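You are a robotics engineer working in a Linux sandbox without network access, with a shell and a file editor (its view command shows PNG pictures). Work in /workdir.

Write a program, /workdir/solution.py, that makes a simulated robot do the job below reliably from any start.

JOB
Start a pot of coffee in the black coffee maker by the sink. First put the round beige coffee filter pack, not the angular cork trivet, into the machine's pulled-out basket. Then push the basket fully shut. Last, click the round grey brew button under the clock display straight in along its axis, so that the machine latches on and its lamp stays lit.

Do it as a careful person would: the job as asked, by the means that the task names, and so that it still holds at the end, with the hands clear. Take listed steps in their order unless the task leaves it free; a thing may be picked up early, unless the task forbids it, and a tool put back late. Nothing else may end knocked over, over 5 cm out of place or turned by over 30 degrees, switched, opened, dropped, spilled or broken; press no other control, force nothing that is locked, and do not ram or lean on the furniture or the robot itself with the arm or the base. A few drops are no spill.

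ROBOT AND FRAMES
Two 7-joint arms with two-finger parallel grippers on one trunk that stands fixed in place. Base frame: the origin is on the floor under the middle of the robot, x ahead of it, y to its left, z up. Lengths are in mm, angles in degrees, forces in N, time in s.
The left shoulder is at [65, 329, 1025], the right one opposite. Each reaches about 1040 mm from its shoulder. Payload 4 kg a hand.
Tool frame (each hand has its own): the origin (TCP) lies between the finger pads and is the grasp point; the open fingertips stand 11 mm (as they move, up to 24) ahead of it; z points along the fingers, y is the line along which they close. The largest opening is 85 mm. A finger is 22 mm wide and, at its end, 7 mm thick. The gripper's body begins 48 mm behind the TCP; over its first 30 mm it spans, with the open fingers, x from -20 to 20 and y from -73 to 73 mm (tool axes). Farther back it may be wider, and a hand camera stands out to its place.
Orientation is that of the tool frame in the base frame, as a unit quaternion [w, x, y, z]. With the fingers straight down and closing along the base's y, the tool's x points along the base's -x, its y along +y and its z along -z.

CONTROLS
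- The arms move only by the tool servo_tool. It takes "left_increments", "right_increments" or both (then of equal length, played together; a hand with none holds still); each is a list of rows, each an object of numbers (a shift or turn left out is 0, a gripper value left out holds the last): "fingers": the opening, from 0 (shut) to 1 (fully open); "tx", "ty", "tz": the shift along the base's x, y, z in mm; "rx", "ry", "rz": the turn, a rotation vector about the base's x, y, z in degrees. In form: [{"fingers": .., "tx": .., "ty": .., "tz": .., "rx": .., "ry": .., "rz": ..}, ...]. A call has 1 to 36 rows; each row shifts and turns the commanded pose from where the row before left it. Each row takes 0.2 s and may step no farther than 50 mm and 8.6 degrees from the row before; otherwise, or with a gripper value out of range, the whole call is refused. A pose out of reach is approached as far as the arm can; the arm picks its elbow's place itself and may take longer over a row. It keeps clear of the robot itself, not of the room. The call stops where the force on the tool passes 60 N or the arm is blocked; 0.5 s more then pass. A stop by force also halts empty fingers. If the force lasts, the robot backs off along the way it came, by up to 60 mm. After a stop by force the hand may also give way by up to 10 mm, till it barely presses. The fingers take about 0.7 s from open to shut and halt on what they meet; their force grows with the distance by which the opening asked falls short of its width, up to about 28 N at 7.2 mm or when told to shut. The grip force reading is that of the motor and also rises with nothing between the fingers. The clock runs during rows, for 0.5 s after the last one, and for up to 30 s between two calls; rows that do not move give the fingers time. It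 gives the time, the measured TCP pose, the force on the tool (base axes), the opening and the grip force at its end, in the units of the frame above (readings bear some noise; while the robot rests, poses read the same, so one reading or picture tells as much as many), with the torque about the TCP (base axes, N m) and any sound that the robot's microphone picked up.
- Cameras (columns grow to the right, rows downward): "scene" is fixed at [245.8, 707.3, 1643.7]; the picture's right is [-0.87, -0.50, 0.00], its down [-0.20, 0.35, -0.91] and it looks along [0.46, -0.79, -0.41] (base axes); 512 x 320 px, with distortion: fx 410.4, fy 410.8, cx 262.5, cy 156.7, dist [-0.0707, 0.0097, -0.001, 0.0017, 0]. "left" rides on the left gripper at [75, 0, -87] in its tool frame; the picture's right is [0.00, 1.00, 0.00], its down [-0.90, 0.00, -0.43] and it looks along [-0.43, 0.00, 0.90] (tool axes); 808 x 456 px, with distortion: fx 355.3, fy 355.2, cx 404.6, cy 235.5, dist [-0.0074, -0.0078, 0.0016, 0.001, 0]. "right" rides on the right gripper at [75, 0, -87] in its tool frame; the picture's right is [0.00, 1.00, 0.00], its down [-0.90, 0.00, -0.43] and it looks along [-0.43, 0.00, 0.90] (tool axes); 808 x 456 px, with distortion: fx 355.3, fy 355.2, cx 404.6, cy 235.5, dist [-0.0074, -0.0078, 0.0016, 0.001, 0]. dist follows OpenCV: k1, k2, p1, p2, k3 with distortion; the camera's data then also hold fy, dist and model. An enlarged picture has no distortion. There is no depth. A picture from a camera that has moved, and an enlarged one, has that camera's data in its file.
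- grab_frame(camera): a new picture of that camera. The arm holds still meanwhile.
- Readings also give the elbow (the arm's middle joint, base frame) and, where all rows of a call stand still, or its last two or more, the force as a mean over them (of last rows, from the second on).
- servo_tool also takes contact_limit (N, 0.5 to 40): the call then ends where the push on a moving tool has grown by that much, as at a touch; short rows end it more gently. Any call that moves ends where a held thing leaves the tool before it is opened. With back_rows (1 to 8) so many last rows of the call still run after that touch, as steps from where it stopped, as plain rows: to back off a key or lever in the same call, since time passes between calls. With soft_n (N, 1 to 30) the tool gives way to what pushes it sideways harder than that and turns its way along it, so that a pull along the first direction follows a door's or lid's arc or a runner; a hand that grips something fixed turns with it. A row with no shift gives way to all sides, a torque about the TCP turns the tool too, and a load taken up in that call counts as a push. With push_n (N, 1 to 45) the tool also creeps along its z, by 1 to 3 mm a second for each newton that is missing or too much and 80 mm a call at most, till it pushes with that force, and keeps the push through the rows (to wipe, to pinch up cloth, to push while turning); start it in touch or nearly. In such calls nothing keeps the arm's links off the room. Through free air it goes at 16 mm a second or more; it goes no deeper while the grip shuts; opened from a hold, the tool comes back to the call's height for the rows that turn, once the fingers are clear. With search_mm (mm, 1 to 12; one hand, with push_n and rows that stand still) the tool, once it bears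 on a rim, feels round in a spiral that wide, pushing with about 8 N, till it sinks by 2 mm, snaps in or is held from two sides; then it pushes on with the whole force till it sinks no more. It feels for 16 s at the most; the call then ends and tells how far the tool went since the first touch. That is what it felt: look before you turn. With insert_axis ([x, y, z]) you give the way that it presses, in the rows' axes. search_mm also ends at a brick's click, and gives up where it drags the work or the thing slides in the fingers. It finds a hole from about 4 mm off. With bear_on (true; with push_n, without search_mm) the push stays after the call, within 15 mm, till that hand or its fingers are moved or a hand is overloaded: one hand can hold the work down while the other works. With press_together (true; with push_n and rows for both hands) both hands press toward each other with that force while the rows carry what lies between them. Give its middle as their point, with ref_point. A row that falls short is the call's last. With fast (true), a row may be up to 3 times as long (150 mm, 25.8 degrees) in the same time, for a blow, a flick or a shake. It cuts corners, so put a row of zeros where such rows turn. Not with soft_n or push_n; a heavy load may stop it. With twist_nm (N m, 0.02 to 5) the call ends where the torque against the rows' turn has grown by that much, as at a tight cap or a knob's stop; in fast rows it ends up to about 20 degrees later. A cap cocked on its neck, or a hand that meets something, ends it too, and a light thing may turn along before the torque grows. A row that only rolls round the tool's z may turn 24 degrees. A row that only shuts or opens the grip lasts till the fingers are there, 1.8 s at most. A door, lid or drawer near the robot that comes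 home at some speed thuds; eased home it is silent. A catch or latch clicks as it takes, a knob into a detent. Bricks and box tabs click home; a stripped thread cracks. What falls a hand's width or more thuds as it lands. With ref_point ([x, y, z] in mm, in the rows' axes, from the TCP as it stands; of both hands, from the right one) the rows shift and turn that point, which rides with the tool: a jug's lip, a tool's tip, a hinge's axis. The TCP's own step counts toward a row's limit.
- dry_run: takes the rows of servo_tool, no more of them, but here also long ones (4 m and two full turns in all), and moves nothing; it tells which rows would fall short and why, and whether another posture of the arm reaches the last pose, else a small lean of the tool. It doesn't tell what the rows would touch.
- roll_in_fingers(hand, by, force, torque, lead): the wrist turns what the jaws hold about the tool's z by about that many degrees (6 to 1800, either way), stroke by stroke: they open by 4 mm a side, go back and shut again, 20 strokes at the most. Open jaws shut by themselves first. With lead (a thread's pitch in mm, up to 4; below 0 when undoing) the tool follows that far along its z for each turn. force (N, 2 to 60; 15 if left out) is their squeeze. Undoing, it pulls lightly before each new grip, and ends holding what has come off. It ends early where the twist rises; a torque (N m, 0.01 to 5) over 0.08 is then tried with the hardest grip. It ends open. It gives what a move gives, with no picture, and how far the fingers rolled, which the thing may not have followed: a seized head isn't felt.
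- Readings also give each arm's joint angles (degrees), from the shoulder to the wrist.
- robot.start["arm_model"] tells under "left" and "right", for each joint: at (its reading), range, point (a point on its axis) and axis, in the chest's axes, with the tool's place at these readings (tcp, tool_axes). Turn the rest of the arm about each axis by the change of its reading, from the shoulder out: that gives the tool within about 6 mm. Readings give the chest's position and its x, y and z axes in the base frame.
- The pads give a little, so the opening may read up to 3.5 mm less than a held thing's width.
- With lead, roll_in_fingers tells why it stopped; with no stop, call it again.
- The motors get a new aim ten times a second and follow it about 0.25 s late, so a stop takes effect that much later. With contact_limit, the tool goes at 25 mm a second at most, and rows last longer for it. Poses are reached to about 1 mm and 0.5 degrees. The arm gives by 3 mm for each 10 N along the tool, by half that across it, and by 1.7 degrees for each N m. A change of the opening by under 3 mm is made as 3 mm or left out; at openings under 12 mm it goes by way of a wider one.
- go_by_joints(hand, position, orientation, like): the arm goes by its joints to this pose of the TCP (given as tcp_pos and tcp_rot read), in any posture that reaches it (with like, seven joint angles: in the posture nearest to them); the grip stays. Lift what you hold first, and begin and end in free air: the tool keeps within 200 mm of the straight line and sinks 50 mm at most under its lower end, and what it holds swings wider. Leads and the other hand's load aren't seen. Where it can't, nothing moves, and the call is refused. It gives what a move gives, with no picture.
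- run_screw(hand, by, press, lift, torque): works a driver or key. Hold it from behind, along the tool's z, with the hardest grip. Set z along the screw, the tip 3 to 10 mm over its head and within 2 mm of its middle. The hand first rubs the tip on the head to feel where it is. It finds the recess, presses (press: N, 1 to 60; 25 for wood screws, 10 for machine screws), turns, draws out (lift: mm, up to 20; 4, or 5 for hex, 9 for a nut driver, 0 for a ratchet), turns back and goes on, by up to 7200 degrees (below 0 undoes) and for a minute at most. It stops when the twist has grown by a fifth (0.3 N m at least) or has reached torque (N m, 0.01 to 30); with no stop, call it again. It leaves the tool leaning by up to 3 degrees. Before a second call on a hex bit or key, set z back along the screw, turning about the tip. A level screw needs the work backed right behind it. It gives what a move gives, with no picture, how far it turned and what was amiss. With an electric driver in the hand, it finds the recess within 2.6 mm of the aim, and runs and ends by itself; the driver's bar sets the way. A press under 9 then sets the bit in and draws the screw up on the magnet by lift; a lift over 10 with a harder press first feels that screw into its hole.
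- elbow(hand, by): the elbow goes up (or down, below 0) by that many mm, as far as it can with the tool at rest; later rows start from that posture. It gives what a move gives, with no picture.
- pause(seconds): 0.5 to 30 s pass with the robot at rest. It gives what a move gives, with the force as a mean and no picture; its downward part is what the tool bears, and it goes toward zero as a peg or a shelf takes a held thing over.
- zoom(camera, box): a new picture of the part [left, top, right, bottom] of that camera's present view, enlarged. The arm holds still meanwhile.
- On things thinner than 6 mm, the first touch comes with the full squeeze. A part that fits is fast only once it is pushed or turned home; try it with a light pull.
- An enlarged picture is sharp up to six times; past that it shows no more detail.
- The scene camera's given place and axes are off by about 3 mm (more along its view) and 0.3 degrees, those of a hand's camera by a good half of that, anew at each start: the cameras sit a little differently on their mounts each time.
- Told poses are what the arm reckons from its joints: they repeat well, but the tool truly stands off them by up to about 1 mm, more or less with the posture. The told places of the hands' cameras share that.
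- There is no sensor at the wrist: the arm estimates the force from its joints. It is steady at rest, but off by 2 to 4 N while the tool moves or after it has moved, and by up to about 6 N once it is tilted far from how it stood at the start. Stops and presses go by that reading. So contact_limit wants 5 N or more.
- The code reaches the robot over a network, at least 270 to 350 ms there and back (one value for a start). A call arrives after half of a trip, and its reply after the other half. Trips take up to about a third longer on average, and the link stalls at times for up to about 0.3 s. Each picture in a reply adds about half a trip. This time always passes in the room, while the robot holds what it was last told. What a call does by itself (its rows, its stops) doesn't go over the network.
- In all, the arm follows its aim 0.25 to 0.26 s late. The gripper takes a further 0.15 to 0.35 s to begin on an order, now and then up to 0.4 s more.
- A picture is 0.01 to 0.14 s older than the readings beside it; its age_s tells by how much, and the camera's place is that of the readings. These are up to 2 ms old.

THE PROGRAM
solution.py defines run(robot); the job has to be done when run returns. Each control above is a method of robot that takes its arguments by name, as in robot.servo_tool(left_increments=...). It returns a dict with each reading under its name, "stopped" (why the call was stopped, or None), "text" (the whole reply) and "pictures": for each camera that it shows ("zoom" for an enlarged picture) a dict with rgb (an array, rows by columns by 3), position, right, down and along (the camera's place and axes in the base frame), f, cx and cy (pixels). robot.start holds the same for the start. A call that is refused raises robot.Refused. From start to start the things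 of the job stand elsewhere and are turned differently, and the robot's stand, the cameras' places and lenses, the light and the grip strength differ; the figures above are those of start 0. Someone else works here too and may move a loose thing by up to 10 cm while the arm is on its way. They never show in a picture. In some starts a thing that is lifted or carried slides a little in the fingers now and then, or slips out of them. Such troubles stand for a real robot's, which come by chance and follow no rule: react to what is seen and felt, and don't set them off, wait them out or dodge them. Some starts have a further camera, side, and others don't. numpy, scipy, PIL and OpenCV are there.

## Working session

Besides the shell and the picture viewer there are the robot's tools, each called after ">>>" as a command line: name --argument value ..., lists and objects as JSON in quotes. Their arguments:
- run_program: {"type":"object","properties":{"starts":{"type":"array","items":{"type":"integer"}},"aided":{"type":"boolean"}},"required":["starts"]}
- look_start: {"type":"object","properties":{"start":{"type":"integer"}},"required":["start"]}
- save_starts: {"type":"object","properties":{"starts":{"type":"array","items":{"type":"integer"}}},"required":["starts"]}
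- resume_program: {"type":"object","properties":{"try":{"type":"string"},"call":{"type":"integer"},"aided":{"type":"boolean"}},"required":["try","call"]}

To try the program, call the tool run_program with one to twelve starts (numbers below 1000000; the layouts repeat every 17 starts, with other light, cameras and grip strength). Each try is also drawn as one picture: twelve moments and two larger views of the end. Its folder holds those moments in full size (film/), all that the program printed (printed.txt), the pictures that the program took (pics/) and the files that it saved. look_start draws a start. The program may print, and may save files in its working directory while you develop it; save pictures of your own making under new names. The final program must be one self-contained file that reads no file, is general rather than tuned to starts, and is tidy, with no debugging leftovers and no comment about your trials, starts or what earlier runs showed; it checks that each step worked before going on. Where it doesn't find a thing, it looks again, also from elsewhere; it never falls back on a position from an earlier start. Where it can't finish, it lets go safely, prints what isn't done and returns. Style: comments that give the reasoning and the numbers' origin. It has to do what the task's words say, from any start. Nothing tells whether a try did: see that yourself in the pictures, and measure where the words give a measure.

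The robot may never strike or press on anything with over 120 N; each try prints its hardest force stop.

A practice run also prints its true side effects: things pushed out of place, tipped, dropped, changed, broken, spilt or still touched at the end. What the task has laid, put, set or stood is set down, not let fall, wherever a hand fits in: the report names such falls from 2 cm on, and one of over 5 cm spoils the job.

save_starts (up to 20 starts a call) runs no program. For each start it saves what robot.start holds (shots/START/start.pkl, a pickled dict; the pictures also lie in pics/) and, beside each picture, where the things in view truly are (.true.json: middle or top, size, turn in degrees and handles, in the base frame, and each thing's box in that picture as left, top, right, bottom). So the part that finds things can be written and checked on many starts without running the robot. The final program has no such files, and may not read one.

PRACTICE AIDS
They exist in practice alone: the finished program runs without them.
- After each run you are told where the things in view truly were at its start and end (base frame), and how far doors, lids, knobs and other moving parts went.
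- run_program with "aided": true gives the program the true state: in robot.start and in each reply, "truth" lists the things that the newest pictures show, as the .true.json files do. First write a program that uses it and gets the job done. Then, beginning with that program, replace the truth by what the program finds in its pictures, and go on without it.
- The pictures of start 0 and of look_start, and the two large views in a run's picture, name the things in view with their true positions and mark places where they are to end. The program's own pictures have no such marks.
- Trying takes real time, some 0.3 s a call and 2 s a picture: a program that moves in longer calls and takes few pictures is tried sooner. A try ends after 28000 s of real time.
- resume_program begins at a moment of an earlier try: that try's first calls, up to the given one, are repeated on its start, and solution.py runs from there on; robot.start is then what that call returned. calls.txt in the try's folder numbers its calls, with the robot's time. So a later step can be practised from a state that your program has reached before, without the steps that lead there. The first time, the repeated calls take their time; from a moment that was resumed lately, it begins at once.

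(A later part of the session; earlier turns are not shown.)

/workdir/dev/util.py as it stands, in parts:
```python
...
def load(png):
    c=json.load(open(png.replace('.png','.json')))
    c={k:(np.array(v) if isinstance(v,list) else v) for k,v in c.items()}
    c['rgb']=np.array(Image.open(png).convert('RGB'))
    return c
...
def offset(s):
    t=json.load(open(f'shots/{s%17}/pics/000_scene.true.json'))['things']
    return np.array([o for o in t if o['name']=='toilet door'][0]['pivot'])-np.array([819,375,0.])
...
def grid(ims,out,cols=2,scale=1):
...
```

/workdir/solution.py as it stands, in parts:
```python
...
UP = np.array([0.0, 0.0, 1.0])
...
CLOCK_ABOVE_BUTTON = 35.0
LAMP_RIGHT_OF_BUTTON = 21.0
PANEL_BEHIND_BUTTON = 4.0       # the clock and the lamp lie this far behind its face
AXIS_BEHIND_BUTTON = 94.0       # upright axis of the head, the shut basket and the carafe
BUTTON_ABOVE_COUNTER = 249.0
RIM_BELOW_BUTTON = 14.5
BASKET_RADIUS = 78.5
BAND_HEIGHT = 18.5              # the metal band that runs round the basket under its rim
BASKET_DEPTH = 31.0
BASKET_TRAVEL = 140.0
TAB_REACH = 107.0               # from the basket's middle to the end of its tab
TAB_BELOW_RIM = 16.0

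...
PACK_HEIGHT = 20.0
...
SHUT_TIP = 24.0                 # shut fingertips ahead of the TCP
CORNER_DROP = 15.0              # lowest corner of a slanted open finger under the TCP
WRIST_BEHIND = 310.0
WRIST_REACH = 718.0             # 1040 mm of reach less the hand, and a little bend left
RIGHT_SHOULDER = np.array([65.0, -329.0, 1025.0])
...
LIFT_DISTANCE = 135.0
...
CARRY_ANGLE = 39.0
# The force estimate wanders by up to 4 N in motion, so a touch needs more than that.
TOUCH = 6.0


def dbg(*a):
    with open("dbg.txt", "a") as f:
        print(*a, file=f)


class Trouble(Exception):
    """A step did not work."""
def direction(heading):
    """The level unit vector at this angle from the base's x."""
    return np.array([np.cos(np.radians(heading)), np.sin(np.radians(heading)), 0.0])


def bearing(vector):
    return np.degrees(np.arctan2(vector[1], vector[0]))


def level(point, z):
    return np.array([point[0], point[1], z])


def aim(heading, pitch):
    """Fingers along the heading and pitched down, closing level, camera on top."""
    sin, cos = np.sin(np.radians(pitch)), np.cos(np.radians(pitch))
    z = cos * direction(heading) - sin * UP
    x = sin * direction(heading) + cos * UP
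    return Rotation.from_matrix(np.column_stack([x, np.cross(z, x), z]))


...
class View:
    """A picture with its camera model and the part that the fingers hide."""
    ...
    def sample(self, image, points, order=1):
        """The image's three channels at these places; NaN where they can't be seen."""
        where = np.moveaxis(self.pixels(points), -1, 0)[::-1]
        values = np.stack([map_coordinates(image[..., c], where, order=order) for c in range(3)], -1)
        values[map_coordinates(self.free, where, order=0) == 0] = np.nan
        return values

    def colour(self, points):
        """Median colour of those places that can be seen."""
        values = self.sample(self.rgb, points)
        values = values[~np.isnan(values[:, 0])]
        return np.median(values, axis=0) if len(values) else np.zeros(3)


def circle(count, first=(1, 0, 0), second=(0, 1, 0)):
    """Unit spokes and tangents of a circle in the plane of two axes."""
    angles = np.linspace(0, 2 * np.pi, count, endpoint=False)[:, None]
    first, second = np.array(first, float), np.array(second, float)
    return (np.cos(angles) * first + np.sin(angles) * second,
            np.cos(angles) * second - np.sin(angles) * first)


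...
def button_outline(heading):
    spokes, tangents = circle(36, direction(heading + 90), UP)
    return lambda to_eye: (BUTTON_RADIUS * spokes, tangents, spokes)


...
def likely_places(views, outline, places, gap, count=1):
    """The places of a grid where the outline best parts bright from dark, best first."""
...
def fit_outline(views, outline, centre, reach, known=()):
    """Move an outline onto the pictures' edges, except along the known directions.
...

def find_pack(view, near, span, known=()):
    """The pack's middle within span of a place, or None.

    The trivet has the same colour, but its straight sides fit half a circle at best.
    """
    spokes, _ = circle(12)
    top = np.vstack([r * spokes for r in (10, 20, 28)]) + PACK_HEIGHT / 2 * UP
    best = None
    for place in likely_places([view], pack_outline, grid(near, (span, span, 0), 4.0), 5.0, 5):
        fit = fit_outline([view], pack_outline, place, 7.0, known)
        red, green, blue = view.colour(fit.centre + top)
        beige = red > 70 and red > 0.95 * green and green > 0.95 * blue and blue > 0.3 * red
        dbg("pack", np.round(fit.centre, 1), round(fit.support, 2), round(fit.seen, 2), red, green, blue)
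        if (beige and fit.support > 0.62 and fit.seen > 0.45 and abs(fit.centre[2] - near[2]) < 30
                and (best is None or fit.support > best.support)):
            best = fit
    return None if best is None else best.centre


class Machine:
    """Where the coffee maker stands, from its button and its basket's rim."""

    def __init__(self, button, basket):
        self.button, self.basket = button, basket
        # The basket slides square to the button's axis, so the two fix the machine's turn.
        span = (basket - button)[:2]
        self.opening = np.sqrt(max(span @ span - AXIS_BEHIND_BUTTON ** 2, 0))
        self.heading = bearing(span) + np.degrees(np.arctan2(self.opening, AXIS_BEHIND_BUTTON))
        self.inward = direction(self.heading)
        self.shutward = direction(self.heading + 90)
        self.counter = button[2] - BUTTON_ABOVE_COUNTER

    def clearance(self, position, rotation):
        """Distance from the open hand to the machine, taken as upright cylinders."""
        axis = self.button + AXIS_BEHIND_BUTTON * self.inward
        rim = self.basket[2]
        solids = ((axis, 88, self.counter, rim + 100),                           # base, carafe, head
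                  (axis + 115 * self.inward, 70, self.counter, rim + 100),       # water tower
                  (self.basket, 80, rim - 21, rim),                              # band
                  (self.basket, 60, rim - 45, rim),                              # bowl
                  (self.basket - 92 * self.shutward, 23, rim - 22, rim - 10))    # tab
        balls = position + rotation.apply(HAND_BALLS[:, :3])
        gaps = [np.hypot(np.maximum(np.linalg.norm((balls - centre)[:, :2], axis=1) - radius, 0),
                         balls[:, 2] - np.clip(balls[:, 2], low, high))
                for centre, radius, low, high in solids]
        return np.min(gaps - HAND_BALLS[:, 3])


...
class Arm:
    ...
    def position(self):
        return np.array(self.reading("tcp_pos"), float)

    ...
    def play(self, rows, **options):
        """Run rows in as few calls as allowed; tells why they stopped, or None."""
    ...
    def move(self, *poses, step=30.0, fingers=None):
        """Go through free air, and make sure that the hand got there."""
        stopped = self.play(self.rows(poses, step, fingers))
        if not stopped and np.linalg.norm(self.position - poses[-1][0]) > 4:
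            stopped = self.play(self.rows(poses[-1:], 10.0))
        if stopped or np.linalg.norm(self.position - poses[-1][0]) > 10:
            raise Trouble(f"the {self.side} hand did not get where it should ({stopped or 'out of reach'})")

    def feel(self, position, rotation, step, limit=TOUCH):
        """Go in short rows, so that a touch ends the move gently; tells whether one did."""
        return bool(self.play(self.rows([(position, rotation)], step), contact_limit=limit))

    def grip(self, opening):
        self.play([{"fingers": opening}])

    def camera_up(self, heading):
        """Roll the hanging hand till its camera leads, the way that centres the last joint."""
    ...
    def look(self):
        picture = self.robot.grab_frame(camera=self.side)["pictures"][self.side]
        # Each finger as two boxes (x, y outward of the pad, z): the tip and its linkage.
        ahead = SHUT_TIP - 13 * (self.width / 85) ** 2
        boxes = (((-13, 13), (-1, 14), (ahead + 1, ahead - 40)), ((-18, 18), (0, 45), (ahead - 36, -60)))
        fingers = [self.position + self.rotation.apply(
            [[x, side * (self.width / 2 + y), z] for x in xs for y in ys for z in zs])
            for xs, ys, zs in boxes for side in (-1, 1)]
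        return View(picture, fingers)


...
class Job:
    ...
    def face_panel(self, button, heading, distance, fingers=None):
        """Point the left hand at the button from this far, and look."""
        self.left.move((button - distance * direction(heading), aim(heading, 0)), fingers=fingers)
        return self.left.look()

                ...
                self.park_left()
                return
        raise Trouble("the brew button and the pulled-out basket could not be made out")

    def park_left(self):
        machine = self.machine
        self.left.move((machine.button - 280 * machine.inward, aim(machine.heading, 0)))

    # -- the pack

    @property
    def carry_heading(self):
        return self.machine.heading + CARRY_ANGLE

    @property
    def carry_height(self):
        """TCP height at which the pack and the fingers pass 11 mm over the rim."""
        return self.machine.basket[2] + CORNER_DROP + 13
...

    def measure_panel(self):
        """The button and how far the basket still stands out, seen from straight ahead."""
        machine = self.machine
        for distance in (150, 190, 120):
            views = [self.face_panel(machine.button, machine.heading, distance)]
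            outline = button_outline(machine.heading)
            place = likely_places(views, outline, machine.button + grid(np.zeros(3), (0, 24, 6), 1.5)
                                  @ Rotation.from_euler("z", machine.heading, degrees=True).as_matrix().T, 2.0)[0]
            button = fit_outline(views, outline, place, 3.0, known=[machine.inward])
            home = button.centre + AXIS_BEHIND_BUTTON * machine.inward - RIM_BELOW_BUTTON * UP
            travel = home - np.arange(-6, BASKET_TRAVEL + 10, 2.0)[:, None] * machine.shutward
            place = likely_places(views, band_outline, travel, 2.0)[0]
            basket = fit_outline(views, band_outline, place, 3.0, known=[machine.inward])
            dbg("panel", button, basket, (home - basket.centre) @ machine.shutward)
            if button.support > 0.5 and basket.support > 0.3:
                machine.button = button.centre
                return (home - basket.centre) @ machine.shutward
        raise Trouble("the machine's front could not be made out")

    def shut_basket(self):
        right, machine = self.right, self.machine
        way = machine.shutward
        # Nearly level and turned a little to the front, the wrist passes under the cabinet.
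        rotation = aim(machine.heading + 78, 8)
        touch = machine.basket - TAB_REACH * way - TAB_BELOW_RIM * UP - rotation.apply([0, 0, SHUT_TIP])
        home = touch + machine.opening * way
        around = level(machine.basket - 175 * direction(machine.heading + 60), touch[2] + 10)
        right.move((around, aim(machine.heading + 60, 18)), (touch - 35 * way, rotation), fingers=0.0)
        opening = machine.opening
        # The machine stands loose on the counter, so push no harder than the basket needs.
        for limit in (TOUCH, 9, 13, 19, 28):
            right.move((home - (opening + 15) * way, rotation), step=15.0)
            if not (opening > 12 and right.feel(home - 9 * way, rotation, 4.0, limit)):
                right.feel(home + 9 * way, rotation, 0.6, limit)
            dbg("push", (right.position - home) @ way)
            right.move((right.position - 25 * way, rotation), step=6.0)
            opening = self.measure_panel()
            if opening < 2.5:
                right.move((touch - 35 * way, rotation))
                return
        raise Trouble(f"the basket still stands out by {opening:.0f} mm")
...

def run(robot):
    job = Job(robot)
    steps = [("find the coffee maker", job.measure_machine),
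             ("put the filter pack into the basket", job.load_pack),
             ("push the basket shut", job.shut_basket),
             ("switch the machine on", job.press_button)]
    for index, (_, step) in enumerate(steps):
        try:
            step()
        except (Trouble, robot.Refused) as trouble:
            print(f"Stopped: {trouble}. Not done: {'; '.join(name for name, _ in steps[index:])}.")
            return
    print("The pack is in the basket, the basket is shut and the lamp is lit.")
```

```bash
cd /workdir && cat > dev/edit1.py <<'E'
s=open('solution.py').read()
def rep(a,b,cnt=1):
    global s
    assert s.count(a)>=1,a
    s=s.replace(a,b)
def between(a,b,new):
    global s
    i=s.index(a); j=s.index(b,i)
    s=s[:i]+new+s[j:]
rep('RIM_BELOW_BUTTON = 14.5','RIM_BELOW_BUTTON = 15.3')
rep('BASKET_RADIUS = 78.5','BASKET_RADIUS = 78.0')
rep('BAND_HEIGHT = 18.5 ','BAND_HEIGHT = 19.5 ')
rep('TAB_BELOW_RIM = 16.0','TAB_BELOW_RIM = 15.0')
rep('''CORNER_DROP = 15.0              # lowest corner of a slanted open finger under the TCP
''','''CORNER_DROP = 15.0              # lowest corner of a slanted open finger under the TCP
PACK_FOOT = 17.0                # underside of a freshly gripped pack under the TCP
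''')
between('def find_pack(','class Machine:','''def find_pack(view, near, span, depth=0):
    """The pack's middle within span of a place and depth of its height, or None.

    The trivet has the same colour, but its straight sides fit half a circle at best.
    """
    spokes, _ = circle(12)
    top = np.vstack([r * spokes for r in (10, 20, 28)]) + PACK_HEIGHT / 2 * UP
    best = None
    for place in likely_places([view], pack_outline, grid(near, (span, span, depth), 4.0), 5.0, 5):
        fit = fit_outline([view], pack_outline, place, 7.0)
        red, green, blue = view.colour(fit.centre + top)
        beige = red > 70 and red > 0.95 * green and green > 0.95 * blue and blue > 0.3 * red
        dbg("pack", np.round(fit.centre, 1), round(fit.support, 2), round(fit.seen, 2), int(red), int(green), int(blue))
        if (beige and fit.support > 0.62 and fit.seen > 0.4 and abs(fit.centre[2] - near[2]) < depth + 30
                and (best is None or fit.support > best.support)):
            best = fit
    return None if best is None else best.centre


''')
between('class Machine:','        rim = self.basket[2]','''class Machine:
    """Where the coffee maker stands, from its button and its basket's rim."""

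    def __init__(self, button, basket):
        self.button = button
        # The basket slides square to the button's axis, so the two fix the machine's turn.
        span = (basket - button)[:2]
        self.opening = np.sqrt(max(span @ span - AXIS_BEHIND_BUTTON ** 2, 0))
        self.heading = bearing(span) + np.degrees(np.arctan2(self.opening, AXIS_BEHIND_BUTTON))
        self.inward = direction(self.heading)
        self.shutward = direction(self.heading + 90)
        self.counter = button[2] - BUTTON_ABOVE_COUNTER

    @property
    def axis(self):
        """Where the rim's middle is when the basket is shut."""
        return self.button + AXIS_BEHIND_BUTTON * self.inward - RIM_BELOW_BUTTON * UP

    @property
    def basket(self):
        return self.axis - self.opening * self.shutward

    def clearance(self, position, rotation):
        """Distance from the open hand to the machine, taken as upright cylinders."""
        axis = self.axis
''')
rep('''        """Go through free air, and make sure that the hand got there."""
        stopped = self.play(self.rows(poses, step, fingers))
''','''        """Go through free air, and make sure that the hand got there."""
        rows = self.rows(poses, step, fingers)
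        if fingers is None and all(abs(value) < 1.5 for value in np.sum([list(r.values()) for r in rows], 0)) and len(rows) == len(poses):
            return
        stopped = self.play(rows)
''') if False else None
between('    # -- the pack\n','def run(robot):','''    def measure_panel(self):
        """Measure anew, from straight ahead, the button and how far the basket stands out."""
        machine = self.machine
        turn = Rotation.from_euler("z", machine.heading, degrees=True).as_matrix()
        for distance in (150, 190, 120):
            views = [self.face_panel(machine.button, machine.heading, distance)]
            outline = button_outline(machine.heading)
            places = machine.button + grid(np.zeros(3), (0, 24, 6), 1.5) @ turn.T
            button = fit_outline(views, outline, likely_places(views, outline, places, 2.0)[0], 3.0,
                                 known=[machine.inward])
            if button.support < 0.5:
                continue
            machine.button = button.centre
            places = machine.axis - np.arange(-6, BASKET_TRAVEL + 10, 2.0)[:, None] * machine.shutward
            basket = fit_outline(views, band_outline, likely_places(views, band_outline, places, 2.0)[0], 3.0,
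                                 known=[machine.inward])
            dbg("panel", button, basket, (machine.axis - basket.centre) @ machine.shutward)
            if basket.support > 0.3:
                machine.opening = (machine.axis - basket.centre) @ machine.shutward
                return
        raise Trouble("the machine's front could not be made out")

    # -- the pack

    @property
    def carry_heading(self):
        return self.machine.heading + CARRY_ANGLE

    @property
    def carry_height(self):
        """TCP height at which the pack passes 15 mm over the rim, 46 mm over the floor."""
        return self.machine.basket[2] + PACK_FOOT + 15

    @property
    def carry_pitch(self):
        """As steep as the reach allows: that keeps the knuckles off the basket's rim."""
        above = level(self.machine.basket - 20 * direction(self.carry_heading), self.carry_height)
        for pitch in (48, 45, 42, 39):
            wrist = above - aim(self.carry_heading, pitch).apply([0, 0, WRIST_BEHIND])
            if np.linalg.norm(wrist - RIGHT_SHOULDER) < WRIST_REACH:
                break
        return pitch

    def lift_spot(self, z):
        """Over open counter beside the basket, short of both the sink and the front edge."""
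        return level(self.machine.basket - LIFT_DISTANCE * direction(self.carry_heading), z)

    def outside(self, position, heading):
        """The place straight back from this one where the hand is out from under the basket."""
        ahead = direction(heading)
        return position - max((position - self.machine.basket) @ ahead + LIFT_DISTANCE + 10, 0) * ahead

    def withdraw(self):
        """Take the right hand up from what it is at, and back out of the machine's way."""
        right, machine = self.right, self.machine
        here, rotation = right.position, right.rotation
        if here[2] > machine.basket[2] - BASKET_DEPTH:
            floor = self.carry_height if np.linalg.norm((here - machine.basket)[:2]) < 100 else 0
        else:
            floor = machine.counter + CORNER_DROP + PACK_HEIGHT + 4
            if machine.clearance(level(here, floor), rotation) < 3:
                floor = 0
        raised = level(here, max(here[2], floor))
        for place, step in ((raised, 8.0), (self.outside(raised, right.heading), 20.0)):
            if np.linalg.norm(place - right.position) > 3:
                right.move((place, rotation), step=step)

    def search_pack(self):
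        """Look over the counter, from further places if need be."""
        machine = self.machine
        near = level(machine.basket - 60 * direction(self.carry_heading), machine.counter + PACK_HEIGHT / 2)
        for back, aside, turn, pitch in ((310, 0, 0, 40), (300, -110, 5, 30), (300, 110, -10, 35),
                                         (370, 0, 0, 50), (220, -60, -15, 25)):
            place = (machine.basket - back * direction(self.carry_heading)
                     + aside * direction(self.carry_heading + 90))
            self.right.move((level(place, machine.counter + 180), aim(self.carry_heading + turn, pitch)),
                            fingers=1.0)
            pack = find_pack(self.right.look(), near, 300)
            if pack is not None:
                return pack
        return None

    def plan_grasp(self, pack, attempt):
        """Heading and pitch nearest to the carrying ones that keep the hand off the machine."""
        turns = np.roll([0, -12, 12], -attempt).tolist() + [-24, 24]
        best = (-np.inf, None, None)
        for pitch in (self.carry_pitch, 40, 32):
            for turn in turns:
                heading = self.carry_heading + turn
                top = level(pack, pack[2] - PACK_HEIGHT / 2 + CORNER_DROP + 22)
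                way = np.linspace(top, self.outside(top - 70 * direction(heading), heading), 12)
                room = min(self.machine.clearance(place - dip * UP, aim(heading, pitch))
                           for place in way for dip in (0, 22))
                if room > 8:
                    return heading, pitch
                best = max(best, (room, heading, pitch))
        if best[0] < 0:
            raise Trouble("the pack lies too close to the machine for the hand")
        return best[1:]

    def straddle(self, pack, heading, pitch):
        """Bring the open fingers to both sides of the pack; gives its middle as last seen.

        The pack is only 1 to 5 mm narrower than the open jaws, and a finger that came
        down on its chamfer would jam. So the fingers come down behind its middle and
        slide forward, which centres it. It may be moved meanwhile: look at each stop.
        """
        right, rotation, ahead = self.right, aim(heading, pitch), direction(heading)

        def spot(back, gap):
            """TCP behind the pack's middle, with the fingers' corners this gap over its foot."""
            return pack - back * ahead + (CORNER_DROP - PACK_HEIGHT / 2 + gap) * UP

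        right.move((self.outside(spot(70, 24), heading) + 15 * UP, rotation),
                   (self.outside(spot(70, 24), heading), rotation), (spot(70, 24), rotation), step=20.0)
        # 7 mm clears the sink's rim and still meets the band; each look must confirm the last.
        for back, tolerance in ((32, 15), (0, 5)):
            seen = find_pack(right.look(), pack, 130)
            if seen is None or np.linalg.norm((seen - pack)[:2]) > tolerance:
                raise Trouble("the pack is no longer where it was")
            pack = seen
            if right.feel(spot(back, 7), rotation, 3.0):
                raise Trouble("a finger met something on its way round the pack")
        seen = find_pack(right.look(), pack, 12)
        if seen is None or abs((seen - right.position) @ direction(heading + 90)) > 6:
            raise Trouble("the pack is not between the fingers")
        # The band is low: touch the counter, and grip from just above it.
        pack = level(right.position + ((seen - right.position) @ ahead) * ahead, pack[2])
        if right.feel(spot(0, -10), rotation, 0.8):
            right.feel(right.position + 1.5 * UP, rotation, 1.0)
        if right.position[2] > spot(0, 10)[2]:
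            raise Trouble("the fingers do not get down beside the pack")
        return seen

    def holding(self):
        # The pack is 80 to 84 mm across, and the pads give by up to 3.5 mm.
        return 74 < self.right.width < 84.5

    def slide(self, gripped):
        """Where the held pack is from the TCP, with its height counted from that at the grip.

        Shade on its chamfer falsifies the height by a few mm, but in both looks alike.
        """
        right = self.right
        pack = find_pack(right.look(), right.position + (gripped - 8) * UP, 16, 16) if self.holding() else None
        if pack is None:
            raise Trouble("the pack is not held squarely")
        dbg("slide", pack - right.position - gripped * UP)
        return pack - right.position - gripped * UP

    def let_go(self):
        """Lower a held pack till the basket or the counter bears it, open, and withdraw."""
        right, machine = self.right, self.machine
        rotation, floor = right.rotation, machine.counter
        if self.holding():
            if right.position[2] > machine.counter + 60:
                if np.linalg.norm((right.position - machine.basket)[:2]) < 25:
                    floor = machine.basket[2] - BASKET_DEPTH
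                else:
                    self.withdraw()
                    right.move((self.lift_spot(right.position[2]), rotation),
                               (self.lift_spot(floor + 45), rotation), step=20.0)
            # Quickly through the height by which the pack may hang low, then slowly.
            if not right.feel(level(right.position, min(right.position[2], floor + 25)), rotation, 2.0):
                right.feel(level(right.position, floor + CORNER_DROP - 9), rotation, 0.8)
        if right.width < 84.5:
            right.grip(1.0)
        self.withdraw()

    def fetch_pack(self, pack, attempt):
        """One go at taking the pack from the counter to just over the basket's floor."""
        right, machine = self.right, self.machine
        heading, pitch = self.plan_grasp(pack, attempt)
        dbg("grasp", pack, heading, pitch)
        pack = self.straddle(pack, heading, pitch)
        # 8 mm under the pack's width gives the full squeeze.
        right.grip(0.84)
        if not self.holding():
            raise Trouble("the fingers missed the pack")
        gripped = pack[2] - right.position[2]
        rotation, raised = right.rotation, right.position + 25 * UP
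        right.move((raised, rotation), step=6.0)
        # The pads reach only 8 mm under the pack's middle. Down here a new grip costs little.
        if self.slide(gripped)[2] < -8 and attempt < ATTEMPTS - 3:
            raise Trouble("the pack slid down in the fingers")
        right.move((self.outside(raised, heading), rotation),
                   (self.lift_spot(raised[2]), aim(self.carry_heading, pitch)), step=15.0)
        if pitch < self.carry_pitch - 8:
            raise Trouble("the hand is too flat for the basket and has to take the pack anew")
        carried, ahead = aim(self.carry_heading, self.carry_pitch), direction(self.carry_heading)
        right.move((self.lift_spot(self.carry_height), carried), step=20.0)
        # Carry the pack's own middle to the basket's, higher by as much as it has sunk.
        slide = self.slide(gripped)
        over = level(machine.basket - slide, self.carry_height + np.clip(-slide[2] - 3, 0, 20))
        right.move((self.lift_spot(over[2]), carried), (over - 25 * ahead, carried), (over - 15 * UP, carried),
                   step=15.0)

    def pack_in_basket(self):
        """Look down into the basket: the pack must lie on its floor, under the rim."""
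        right, machine = self.right, self.machine
        rest = machine.basket + (PACK_HEIGHT / 2 - BASKET_DEPTH) * UP
        for back, pitch in ((145, 38), (110, 40)):
            place = level(machine.basket - back * direction(self.carry_heading), self.carry_height + 10)
            rotation = aim(self.carry_heading, pitch)
            right.move((level(right.position, place[2]), rotation), (place, rotation))
            pack = find_pack(right.look(), rest, 40)
            dbg("in basket", None if pack is None else pack - rest)
            if pack is not None:
                break
        self.withdraw()
        return pack is not None and np.linalg.norm((pack - rest)[:2]) < 25 and pack[2] < rest[2] + 12

    def reopen_basket(self):
        """The basket runs so lightly that a bump slides it in: draw it out by its wall."""
        right, machine = self.right, self.machine
        self.measure_panel()
        # With less than 45 mm of it out, the fingers don't fit in beside the head.
        if 45 < machine.opening < BASKET_TRAVEL - 10:
            rotation = aim(self.carry_heading, self.carry_pitch)
            hook = machine.basket - 52 * machine.shutward - 8 * UP - rotation.apply([0, 0, SHUT_TIP])
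            above = level(hook, self.carry_height + 5)
            right.move((level(right.position, above[2]), rotation),
                       (self.outside(above, self.carry_heading), rotation), (above, rotation), fingers=0.0)
            right.feel(hook, rotation, 1.5)
            right.feel(right.position - (BASKET_TRAVEL - machine.opening + 20) * machine.shutward, rotation, 2.0)
            right.move((level(right.position + 8 * machine.shutward, above[2]), rotation), step=6.0)
            right.move((self.outside(right.position, self.carry_heading) - 60 * UP * 0, rotation), fingers=1.0)
            self.measure_panel()
        self.park_left()
        if machine.opening < BASKET_TRAVEL - 15:
            raise Trouble("the basket has slid in and does not come out again")

    def load_pack(self):
        self.right.camera_up(self.carry_heading)
        for attempt in range(ATTEMPTS):
            pack = self.search_pack()
            if pack is None:
                if self.pack_in_basket():
                    return
                raise Trouble("the filter pack is not to be seen")
            try:
                self.fetch_pack(pack, attempt)
            except Trouble as trouble:
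                print(f"Trying again: {trouble}.")
                self.let_go()
                self.reopen_basket()
            else:
                self.let_go()
            if self.right.position[2] > self.machine.basket[2] and self.pack_in_basket():
                return
        raise Trouble("the filter pack could not be carried to the basket")

    # -- the basket and the button

    def shut_basket(self):
        right, machine = self.right, self.machine
        way = machine.shutward
        # Nearly level and turned a little to the front, the arm stays clear of the wall cabinet.
        rotation = aim(machine.heading + 78, 8)
        home = machine.axis - TAB_REACH * way - TAB_BELOW_RIM * UP - rotation.apply([0, 0, SHUT_TIP])
        clear = home - (BASKET_TRAVEL + 35) * way
        around = level(machine.basket - 175 * direction(machine.heading + 60), home[2] + 10)
        right.move((around, aim(machine.heading + 60, 18)), (clear, rotation), fingers=0.0)
        # The machine stands loose on the counter, so push no harder than the basket needs.
        for limit in PUSHES:
            right.move((home - (machine.opening + 15) * way, rotation), step=15.0)
            if not (machine.opening > 12 and right.feel(home - 9 * way, rotation, 4.0, limit)):
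                right.feel(home + (8 + 0.3 * limit) * way, rotation, 0.6, limit)
            dbg("push", (right.position - home) @ way)
            right.move((right.position - 25 * way, rotation), step=6.0)
            self.measure_panel()
            # The band's place is measured to about 1.5 mm.
            if machine.opening < 2.0:
                right.move((clear, rotation))
                return
        raise Trouble(f"the basket still stands out by {machine.opening:.0f} mm")

    def lamp_lit(self, view):
        """The lit lamp shines as brightly as the display's letters; unlit it is dull red."""
        machine = self.machine
        panel = machine.button + PANEL_BEHIND_BUTTON * machine.inward
        patch = np.array([[0, a, b] for a in (-1, 0, 1) for b in (-1, 0, 1)], float)
        patch = Rotation.from_euler("z", machine.heading, degrees=True).apply(patch)
        lamp = max(view.colour(panel - LAMP_RIGHT_OF_BUTTON * machine.shutward + shift + 0.7 * patch)[0]
                   for shift in 1.2 * patch)
        line = panel + CLOCK_ABOVE_BUTTON * UP + np.linspace(-15, 15, 60)[:, None] * machine.shutward
        letters = np.percentile(np.nan_to_num(view.sample(view.rgb, line)[:, 2]), 90)
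        dbg("lamp", lamp, letters)
        return lamp > 0.85 * letters

    def press_button(self):
        left, machine = self.left, self.machine
        rotation = aim(machine.heading, 0)
        for limit in PUSHES:
            touch = machine.button - SHUT_TIP * machine.inward
            left.move((touch - 30 * machine.inward, rotation), fingers=0.0)
            left.feel(touch - 6 * machine.inward, rotation, 3.0)
            # The button travels 3 mm; its end stop, not the distance, ends the press.
            left.feel(touch + (8 + 0.3 * limit) * machine.inward, rotation, 0.5, limit)
            dbg("press", (left.position - touch) @ machine.inward)
            left.move((touch - 20 * machine.inward, rotation), step=5.0)
            self.face_panel(machine.button, machine.heading, 120, fingers=0.0)
            self.robot.pause(seconds=2)
            if self.lamp_lit(left.look()):
                self.park_left()
                return
            self.measure_panel()
        raise Trouble("the lamp does not stay lit")

    def stand_clear(self):
        """After a failure: set down what is held, and take both hands away."""
        if self.machine is not None:
            for step in (self.let_go, self.park_left):
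                try:
                    step()
                except (Trouble, self.robot.Refused) as trouble:
                    print(f"Could not stand clear: {trouble}.")


''')
rep('''TOUCH = 6.0
''','''TOUCH = 6.0
# Force limits for one push after another, till it works.
PUSHES = (TOUCH, 9, 13, 19, 28)
ATTEMPTS = 8
''')
rep('''            print(f"Stopped: {trouble}.''','''            job.stand_clear()
            print(f"Stopped: {trouble}.''')
rep(" - 60 * UP * 0","")
rep('''        # Each finger as two boxes''','''        dbg("look", self.side)
        # Each finger as two boxes''') if False else None
open('solution.py','w').write(s)
E
python dev/edit1.py && python -c "import solution" && cat > dev/t4.py <<'E'
import sys,glob; sys.path.insert(0,'dev'); sys.path.insert(0,'.')
from util import *
import solution as S
S.dbg=lambda *a: print(*[np.round(x,0) if not isinstance(x,str) else x for x in a],end=' | ')
for r in sorted(glob.glob('runs/00[78]_start*')):
    s=int(r.split('start')[1]); o=offset(s)
    if s==3: continue
    fs=sorted(glob.glob(r+'/pics/*_left.png'))
    print(s,end=' ')
    for f in (fs[5],fs[-1]):
        v=S.View(load(f))
        b=S.fit_outline([v],S.button_outline(-33),np.array([831,66.5,1169])+o,4.,known=[S.direction(-33)]).centre
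        j=S.Job.__new__(S.Job); j.machine=S.Machine(b,b+94*S.direction(-33)-140*S.direction(57))
        j.lamp_lit(v)
    print()
E
python dev/t4.py
```

```text
0 lamp 46.0 241.0 | lamp 231.0 215.0 | 
10 lamp 68.0 224.0 | lamp 254.0 220.0 | 
5 lamp 59.0 229.0 | lamp 240.0 215.0 | 
1 lamp 56.0 240.0 | lamp 233.0 223.0 | 
2 lamp 50.0 208.0 | lamp 255.0 233.0 | 
4 lamp 52.0 239.0 | lamp 243.0 234.0 | 
6 lamp 51.0 242.0 | lamp 254.0 230.0 | 
7 lamp 50.0 236.0 | lamp 254.0 237.0 | 
```

```bash
cd /workdir && sed -i 's/return lamp > 0.85 \* letters/return lamp > 0.65 * letters/; s/unlit it is dull red\./unlit, a quarter as bright./' solution.py && grep -n "0.65 \* letters" solution.py
```

```text
746:        return lamp > 0.65 * letters
```

>>> run_program --starts '[3,8,9,11,12,13,14,15,16]'

```text
start 3: the program ran to its end; ended at 177 s after 78 calls; force stops 0; side effects: none; picture: runs/009_start3/film.png
truly, at the start (base frame, mm): coffee filter pack middle [647.0, -176.0, 933.0], turned -133.0 degrees; coffee filter basket middle [829.0, -179.0, 1131.0], slid to 140.0 (shut 0.0, open 140.0); toilet door middle [573.0, 580.0, 896.0], turned to 0.0 degrees (shut 0.0, open 100.0); tap spout middle [708.0, -660.0, 1002.0], turned to 0.0 degrees (shut 0.0, open 80.0)
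truly, at the end (base frame, mm): coffee filter pack middle [911.0, -47.0, 1133.0], turned -129.0 degrees; coffee filter basket middle [906.0, -62.0, 1131.0], slid to 0.0 (shut 0.0, open 140.0); brew button middle [832.0, -5.0, 1169.0], slid to -0.0 (shut 0.0, open 3.0); cork trivet middle [966.0, -302.0, 926.0], turned -110.0 degrees; coffee maker lid middle [907.0, -56.0, 1243.0], turned to 0.0 degrees (shut 0.0, open 130.0); coffee maker middle [938.0, -74.0, 1078.0], turned -123.0 degrees; coffee carafe middle [902.0, -29.0, 1029.0], turned -73.0 degrees; tap spout middle [708.0, -660.0, 1002.0], turned to 0.0 degrees (shut 0.0, open 80.0); hot tap middle [797.0, -702.0, 969.0], turned to 0.0 degrees (shut 0.0, open 120.0)
truly, parts that move: coffee filter basket slides from 0 (shut) to 140 (open) mm: 140 at the start, -0 to 140 on the way, 0 at the end; toilet door turns from 0 (shut) to 100 (open) degrees: 0 at the start, 0 to 0 on the way, 0 at the end; tap spout turns from 0 (shut) to 80 (open) degrees: 0 at the start, 0 to 0 on the way, 0 at the end; brew button slides from 0 (shut) to 3 (open) mm: -0 at the start, -0 to 2.3 on the way, -0 at the end; coffee maker lid turns from 0 (shut) to 130 (open) degrees: 0 at the start, 0 to 0 on the way, 0 at the end; top sink drawer slides from 0 (shut) to 352 (open) mm: 0 at the start, 0 to 0 on the way, 0 at the end; hot tap turns from 0 (shut) to 120 (open) degrees: 0 at the start, 0 to 0 on the way, 0 at the end
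Trying again: the pack is not held squarely.
The pack is in the basket, the basket is shut and the lamp is lit.

start 8: the program ran to its end; ended at 121 s after 53 calls; force stops 0; side effects: none; picture: runs/009_start8/film.png
truly, at the start (base frame, mm): coffee filter pack middle [740.0, -127.0, 930.0], turned 179.0 degrees; inside of the coffee filter basket top [834.0, -102.0, 1124.0], turned -123.0 degrees; coffee filter basket middle [829.0, -109.0, 1131.0], slid to 140.0 (shut 0.0, open 140.0); tap spout middle [708.0, -589.0, 1002.0], turned to 0.0 degrees (shut 0.0, open 80.0); toilet door middle [573.0, 651.0, 896.0], turned to 0.0 degrees (shut 0.0, open 100.0); hot tap middle [797.0, -631.0, 969.0], turned to 0.0 degrees (shut 0.0, open 120.0)
truly, at the end (base frame, mm): coffee filter pack middle [909.0, 18.0, 1133.0], turned 180.0 degrees; coffee filter basket middle [906.0, 9.0, 1131.0], slid to 0.0 (shut 0.0, open 140.0); brew button middle [832.0, 66.0, 1169.0], slid to -0.0 (shut 0.0, open 3.0); coffee maker lid middle [907.0, 15.0, 1243.0], turned to 0.0 degrees (shut 0.0, open 130.0); cork trivet middle [966.0, -232.0, 926.0], turned -110.0 degrees; coffee maker middle [938.0, -3.0, 1078.0], turned -123.0 degrees; coffee carafe middle [902.0, 42.0, 1029.0], turned -73.0 degrees; tap spout middle [708.0, -589.0, 1002.0], turned to 0.0 degrees (shut 0.0, open 80.0); hot tap middle [797.0, -631.0, 969.0], turned to 0.0 degrees (shut 0.0, open 120.0)
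truly, parts that move: coffee filter basket slides from 0 (shut) to 140 (open) mm: 140 at the start, -0 to 140 on the way, 0 at the end; tap spout turns from 0 (shut) to 80 (open) degrees: 0 at the start, 0 to 0 on the way, 0 at the end; toilet door turns from 0 (shut) to 100 (open) degrees: 0 at the start, 0 to 0 on the way, 0 at the end; hot tap turns from 0 (shut) to 120 (open) degrees: 0 at the start, 0 to 0 on the way, 0 at the end; brew button slides from 0 (shut) to 3 (open) mm: -0 at the start, -0 to 2.4 on the way, -0 at the end; coffee maker lid turns from 0 (shut) to 130 (open) degrees: 0 at the start, 0 to 0 on the way, 0 at the end; top sink drawer slides from 0 (shut) to 352 (open) mm: 0 at the start, 0 to 0 on the way, 0 at the end
The pack is in the basket, the basket is shut and the lamp is lit.

start 9: the program ran to its end; ended at 128 s after 53 calls; force stops 0; side effects: none; picture: runs/009_start9/film.png
truly, at the start (base frame, mm): coffee filter pack middle [716.0, -128.0, 931.0], turned -44.0 degrees; coffee filter basket middle [829.0, -179.0, 1131.0], slid to 140.0 (shut 0.0, open 140.0); brew button middle [832.0, -5.0, 1169.0], slid to -0.0 (shut 0.0, open 3.0); toilet door middle [573.0, 580.0, 896.0], turned to 0.0 degrees (shut 0.0, open 100.0); tap spout middle [708.0, -660.0, 1002.0], turned to 0.0 degrees (shut 0.0, open 80.0)
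truly, at the end (base frame, mm): coffee filter pack middle [904.0, -55.0, 1133.0], turned -35.0 degrees; coffee filter basket middle [906.0, -62.0, 1131.0], slid to 0.0 (shut 0.0, open 140.0); brew button middle [832.0, -5.0, 1169.0], slid to -0.0 (shut 0.0, open 3.0); cork trivet middle [966.0, -302.0, 926.0], turned -110.0 degrees; coffee maker lid middle [907.0, -56.0, 1243.0], turned to 0.0 degrees (shut 0.0, open 130.0); coffee maker middle [938.0, -74.0, 1078.0], turned -123.0 degrees; coffee carafe middle [902.0, -29.0, 1029.0], turned -73.0 degrees; tap spout middle [708.0, -660.0, 1002.0], turned to 0.0 degrees (shut 0.0, open 80.0); hot tap middle [797.0, -702.0, 969.0], turned to 0.0 degrees (shut 0.0, open 120.0)
truly, parts that move: coffee filter basket slides from 0 (shut) to 140 (open) mm: 140 at the start, -0 to 140 on the way, 0 at the end; brew button slides from 0 (shut) to 3 (open) mm: -0 at the start, -0 to 2.1 on the way, -0 at the end; toilet door turns from 0 (shut) to 100 (open) degrees: 0 at the start, 0 to 0 on the way, 0 at the end; tap spout turns from 0 (shut) to 80 (open) degrees: 0 at the start, 0 to 0 on the way, 0 at the end; coffee maker lid turns from 0 (shut) to 130 (open) degrees: 0 at the start, 0 to 0 on the way, 0 at the end; top sink drawer slides from 0 (shut) to 352 (open) mm: 0 at the start, 0 to 0 on the way, 0 at the end; hot tap turns from 0 (shut) to 120 (open) degrees: 0 at the start, 0 to 0 on the way, 0 at the end
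The pack is in the basket, the basket is shut and the lamp is lit.

start 11: the program ran to its end; ended at 123 s after 53 calls; force stops 0; side effects: none; picture: runs/009_start11/film.png
truly, at the start (base frame, mm): coffee filter pack middle [706.0, -96.0, 930.0], turned 62.0 degrees; inside of the coffee filter basket top [834.0, -102.0, 1124.0], turned -123.0 degrees; coffee filter basket middle [829.0, -109.0, 1131.0], slid to 140.0 (shut 0.0, open 140.0); brew button middle [832.0, 66.0, 1169.0], slid to -0.0 (shut 0.0, open 3.0); tap spout middle [708.0, -589.0, 1002.0], turned to 0.0 degrees (shut 0.0, open 80.0); toilet door middle [573.0, 651.0, 896.0], turned to 0.0 degrees (shut 0.0, open 100.0)
truly, at the end (base frame, mm): coffee filter pack middle [909.0, 17.0, 1133.0], turned 62.0 degrees; coffee filter basket middle [906.0, 9.0, 1131.0], slid to 0.0 (shut 0.0, open 140.0); brew button middle [832.0, 66.0, 1169.0], slid to -0.0 (shut 0.0, open 3.0); cork trivet middle [966.0, -232.0, 926.0], turned -110.0 degrees; coffee maker lid middle [907.0, 15.0, 1243.0], turned to 0.0 degrees (shut 0.0, open 130.0); coffee maker middle [938.0, -3.0, 1078.0], turned -123.0 degrees; coffee carafe middle [902.0, 42.0, 1029.0], turned -73.0 degrees; tap spout middle [708.0, -589.0, 1002.0], turned to 0.0 degrees (shut 0.0, open 80.0); hot tap middle [797.0, -631.0, 969.0], turned to 0.0 degrees (shut 0.0, open 120.0)
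truly, parts that move: coffee filter basket slides from 0 (shut) to 140 (open) mm: 140 at the start, -0 to 140 on the way, 0 at the end; brew button slides from 0 (shut) to 3 (open) mm: -0 at the start, -0 to 2.4 on the way, -0 at the end; tap spout turns from 0 (shut) to 80 (open) degrees: 0 at the start, 0 to 0 on the way, 0 at the end; toilet door turns from 0 (shut) to 100 (open) degrees: 0 at the start, 0 to 0 on the way, 0 at the end; coffee maker lid turns from 0 (shut) to 130 (open) degrees: 0 at the start, 0 to 0 on the way, 0 at the end; top sink drawer slides from 0 (shut) to 352 (open) mm: 0 at the start, 0 to 0 on the way, 0 at the end; hot tap turns from 0 (shut) to 120 (open) degrees: 0 at the start, 0 to 0 on the way, 0 at the end
The pack is in the basket, the basket is shut and the lamp is lit.

start 12: the program ran to its end; ended at 122 s after 53 calls; force stops 0; side effects: none; picture: runs/009_start12/film.png
truly, at the start (base frame, mm): coffee filter pack middle [795.0, -130.0, 930.0], turned 39.0 degrees; coffee filter basket middle [865.0, -144.0, 1131.0], slid to 140.0 (shut 0.0, open 140.0); toilet door middle [608.0, 615.0, 896.0], turned to 0.0 degrees (shut 0.0, open 100.0)
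truly, at the end (base frame, mm): coffee filter pack middle [946.0, -20.0, 1133.0], turned 39.0 degrees; coffee filter basket middle [941.0, -27.0, 1131.0], slid to 0.0 (shut 0.0, open 140.0); brew button middle [868.0, 30.0, 1169.0], slid to -0.0 (shut 0.0, open 3.0); cork trivet middle [1002.0, -267.0, 926.0], turned -110.0 degrees; coffee maker lid middle [943.0, -21.0, 1243.0], turned to 0.0 degrees (shut 0.0, open 130.0); coffee maker middle [973.0, -38.0, 1078.0], turned -123.0 degrees; coffee carafe middle [937.0, 6.0, 1029.0], turned -73.0 degrees; tap spout middle [744.0, -624.0, 1002.0], turned to 0.0 degrees (shut 0.0, open 80.0); hot tap middle [832.0, -667.0, 969.0], turned to 0.0 degrees (shut 0.0, open 120.0)
truly, parts that move: coffee filter basket slides from 0 (shut) to 140 (open) mm: 140 at the start, -0 to 140 on the way, 0 at the end; toilet door turns from 0 (shut) to 100 (open) degrees: 0 at the start, 0 to 0 on the way, 0 at the end; brew button slides from 0 (shut) to 3 (open) mm: -0 at the start, -0 to 1.9 on the way, -0 at the end; coffee maker lid turns from 0 (shut) to 130 (open) degrees: 0 at the start, 0 to 0 on the way, 0 at the end; top sink drawer slides from 0 (shut) to 352 (open) mm: 0 at the start, 0 to 0 on the way, 0 at the end; tap spout turns from 0 (shut) to 80 (open) degrees: 0 at the start, 0 to 0 on the way, 0 at the end; hot tap turns from 0 (shut) to 120 (open) degrees: 0 at the start, 0 to 0 on the way, 0 at the end
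The pack is in the basket, the basket is shut and the lamp is lit.

start 13: the program ran to its end; ended at 133 s after 61 calls; force stops 0; side effects: none; picture: runs/009_start13/film.png
truly, at the start (base frame, mm): coffee filter pack middle [731.0, -110.0, 931.0], turned 138.0 degrees; inside of the coffee filter basket top [834.0, -173.0, 1124.0], turned -123.0 degrees; coffee filter basket middle [829.0, -179.0, 1131.0], slid to 140.0 (shut 0.0, open 140.0); brew button middle [832.0, -5.0, 1169.0], slid to -0.0 (shut 0.0, open 3.0); toilet door middle [573.0, 580.0, 896.0], turned to 0.0 degrees (shut 0.0, open 100.0); tap spout middle [708.0, -660.0, 1002.0], turned to 0.0 degrees (shut 0.0, open 80.0)
truly, at the end (base frame, mm): coffee filter pack middle [907.0, -57.0, 1133.0], turned 147.0 degrees; coffee filter basket middle [906.0, -62.0, 1131.0], slid to 0.0 (shut 0.0, open 140.0); brew button middle [832.0, -5.0, 1169.0], slid to -0.0 (shut 0.0, open 3.0); cork trivet middle [966.0, -302.0, 926.0], turned -110.0 degrees; coffee maker lid middle [907.0, -56.0, 1243.0], turned to 0.0 degrees (shut 0.0, open 130.0); coffee maker middle [938.0, -74.0, 1078.0], turned -123.0 degrees; coffee carafe middle [902.0, -29.0, 1029.0], turned -73.0 degrees; tap spout middle [708.0, -660.0, 1002.0], turned to 0.0 degrees (shut 0.0, open 80.0); hot tap middle [797.0, -702.0, 969.0], turned to 0.0 degrees (shut 0.0, open 120.0)
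truly, parts that move: coffee filter basket slides from 0 (shut) to 140 (open) mm: 140 at the start, -0 to 140 on the way, 0 at the end; brew button slides from 0 (shut) to 3 (open) mm: -0 at the start, -0 to 2.1 on the way, -0 at the end; toilet door turns from 0 (shut) to 100 (open) degrees: 0 at the start, 0 to 0 on the way, 0 at the end; tap spout turns from 0 (shut) to 80 (open) degrees: 0 at the start, 0 to 0 on the way, 0 at the end; coffee maker lid turns from 0 (shut) to 130 (open) degrees: 0 at the start, 0 to 0 on the way, 0 at the end; top sink drawer slides from 0 (shut) to 352 (open) mm: 0 at the start, 0 to 0 on the way, 0 at the end; hot tap turns from 0 (shut) to 120 (open) degrees: 0 at the start, 0 to 0 on the way, 0 at the end
Trying again: the pack is no longer where it was.
The pack is in the basket, the basket is shut and the lamp is lit.

start 14: the program ran to its end; ended at 124 s after 53 calls; force stops 0; side effects: none; picture: runs/009_start14/film.png
truly, at the start (base frame, mm): coffee filter pack middle [675.0, -96.0, 931.0], turned -28.0 degrees; coffee filter basket middle [794.0, -144.0, 1131.0], slid to 140.0 (shut 0.0, open 140.0); toilet door middle [537.0, 615.0, 896.0], turned to 0.0 degrees (shut 0.0, open 100.0); tap spout middle [673.0, -624.0, 1002.0], turned to 0.0 degrees (shut 0.0, open 80.0)
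truly, at the end (base frame, mm): coffee filter pack middle [879.0, -20.0, 1133.0], turned -29.0 degrees; coffee filter basket middle [870.0, -27.0, 1131.0], slid to 0.0 (shut 0.0, open 140.0); brew button middle [797.0, 30.0, 1169.0], slid to -0.0 (shut 0.0, open 3.0); cork trivet middle [931.0, -267.0, 926.0], turned -110.0 degrees; coffee maker lid middle [872.0, -21.0, 1243.0], turned to 0.0 degrees (shut 0.0, open 130.0); coffee maker middle [903.0, -38.0, 1078.0], turned -123.0 degrees; coffee carafe middle [866.0, 6.0, 1029.0], turned -73.0 degrees; tap spout middle [673.0, -624.0, 1002.0], turned to 0.0 degrees (shut 0.0, open 80.0); hot tap middle [762.0, -667.0, 969.0], turned to 0.0 degrees (shut 0.0, open 120.0)
truly, parts that move: coffee filter basket slides from 0 (shut) to 140 (open) mm: 140 at the start, -0 to 140 on the way, 0 at the end; toilet door turns from 0 (shut) to 100 (open) degrees: 0 at the start, 0 to 0 on the way, 0 at the end; tap spout turns from 0 (shut) to 80 (open) degrees: 0 at the start, 0 to 0 on the way, 0 at the end; brew button slides from 0 (shut) to 3 (open) mm: -0 at the start, -0 to 1.9 on the way, -0 at the end; coffee maker lid turns from 0 (shut) to 130 (open) degrees: 0 at the start, 0 to 0 on the way, 0 at the end; top sink drawer slides from 0 (shut) to 352 (open) mm: 0 at the start, 0 to 0 on the way, 0 at the end; hot tap turns from 0 (shut) to 120 (open) degrees: 0 at the start, 0 to 0 on the way, 0 at the end
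The pack is in the basket, the basket is shut and the lamp is lit.

start 15: the program ran to its end; ended at 171 s after 78 calls; force stops 0; side effects: coffee filter pack1 broken; picture: runs/009_start15/film.png
truly, at the start (base frame, mm): coffee filter pack middle [835.0, -244.0, 930.0], turned -76.0 degrees; inside of the coffee filter basket top [869.0, -138.0, 1124.0], turned -123.0 degrees; coffee filter basket middle [865.0, -144.0, 1131.0], slid to 140.0 (shut 0.0, open 140.0); brew button middle [868.0, 30.0, 1169.0], slid to -0.0 (shut 0.0, open 3.0); toilet door middle [608.0, 615.0, 896.0], turned to 0.0 degrees (shut 0.0, open 100.0)
truly, at the end (base frame, mm): coffee filter pack middle [942.0, -20.0, 1133.0], turned -72.0 degrees; coffee filter basket middle [941.0, -27.0, 1131.0], slid to 0.0 (shut 0.0, open 140.0); brew button middle [868.0, 30.0, 1169.0], slid to -0.0 (shut 0.0, open 3.0); cork trivet middle [1002.0, -267.0, 926.0], turned -110.0 degrees; coffee maker lid middle [943.0, -21.0, 1243.0], turned to 0.0 degrees (shut 0.0, open 130.0); coffee maker middle [973.0, -38.0, 1078.0], turned -123.0 degrees; coffee carafe middle [937.0, 6.0, 1029.0], turned -73.0 degrees; tap spout middle [744.0, -624.0, 1002.0], turned to 0.0 degrees (shut 0.0, open 80.0); hot tap middle [832.0, -667.0, 969.0], turned to 0.0 degrees (shut 0.0, open 120.0)
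truly, parts that move: coffee filter basket slides from 0 (shut) to 140 (open) mm: 140 at the start, -0 to 140 on the way, 0 at the end; brew button slides from 0 (shut) to 3 (open) mm: -0 at the start, -0 to 2.4 on the way, -0 at the end; toilet door turns from 0 (shut) to 100 (open) degrees: 0 at the start, 0 to 0 on the way, 0 at the end; coffee maker lid turns from 0 (shut) to 130 (open) degrees: 0 at the start, 0 to 0 on the way, 0 at the end; top sink drawer slides from 0 (shut) to 352 (open) mm: 0 at the start, 0 to 0 on the way, 0 at the end; tap spout turns from 0 (shut) to 80 (open) degrees: 0 at the start, 0 to 0 on the way, 0 at the end; hot tap turns from 0 (shut) to 120 (open) degrees: 0 at the start, 0 to 0 on the way, 0 at the end
Trying again: the pack is not held squarely.
The pack is in the basket, the basket is shut and the lamp is lit.

start 16: the program ran to its end; ended at 123 s after 53 calls; force stops 0; side effects: none; picture: runs/009_start16/film.png
truly, at the start (base frame, mm): coffee filter pack middle [762.0, -148.0, 930.0], turned 74.0 degrees; inside of the coffee filter basket top [834.0, -102.0, 1124.0], turned -123.0 degrees; coffee filter basket middle [829.0, -109.0, 1131.0], slid to 140.0 (shut 0.0, open 140.0); brew button middle [832.0, 66.0, 1169.0], slid to -0.0 (shut 0.0, open 3.0); tap spout middle [708.0, -589.0, 1002.0], turned to 0.0 degrees (shut 0.0, open 80.0); toilet door middle [573.0, 651.0, 896.0], turned to 0.0 degrees (shut 0.0, open 100.0)
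truly, at the end (base frame, mm): coffee filter pack middle [911.0, 13.0, 1133.0], turned 77.0 degrees; coffee filter basket middle [906.0, 9.0, 1131.0], slid to 0.0 (shut 0.0, open 140.0); brew button middle [832.0, 66.0, 1169.0], slid to -0.0 (shut 0.0, open 3.0); cork trivet middle [966.0, -232.0, 926.0], turned -110.0 degrees; coffee maker lid middle [907.0, 15.0, 1243.0], turned to 0.0 degrees (shut 0.0, open 130.0); coffee maker middle [938.0, -3.0, 1078.0], turned -123.0 degrees; coffee carafe middle [902.0, 42.0, 1029.0], turned -73.0 degrees; tap spout middle [708.0, -589.0, 1002.0], turned to 0.0 degrees (shut 0.0, open 80.0); hot tap middle [797.0, -631.0, 969.0], turned to 0.0 degrees (shut 0.0, open 120.0)
truly, parts that move: coffee filter basket slides from 0 (shut) to 140 (open) mm: 140 at the start, -0 to 140 on the way, 0 at the end; brew button slides from 0 (shut) to 3 (open) mm: -0 at the start, -0 to 2 on the way, -0 at the end; tap spout turns from 0 (shut) to 80 (open) degrees: 0 at the start, 0 to 0 on the way, 0 at the end; toilet door turns from 0 (shut) to 100 (open) degrees: 0 at the start, 0 to 0 on the way, 0 at the end; coffee maker lid turns from 0 (shut) to 130 (open) degrees: 0 at the start, 0 to 0 on the way, 0 at the end; top sink drawer slides from 0 (shut) to 352 (open) mm: 0 at the start, 0 to 0 on the way, 0 at the end; hot tap turns from 0 (shut) to 120 (open) degrees: 0 at the start, 0 to 0 on the way, 0 at the end
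The pack is in the basket, the basket is shut and the lamp is lit.
```

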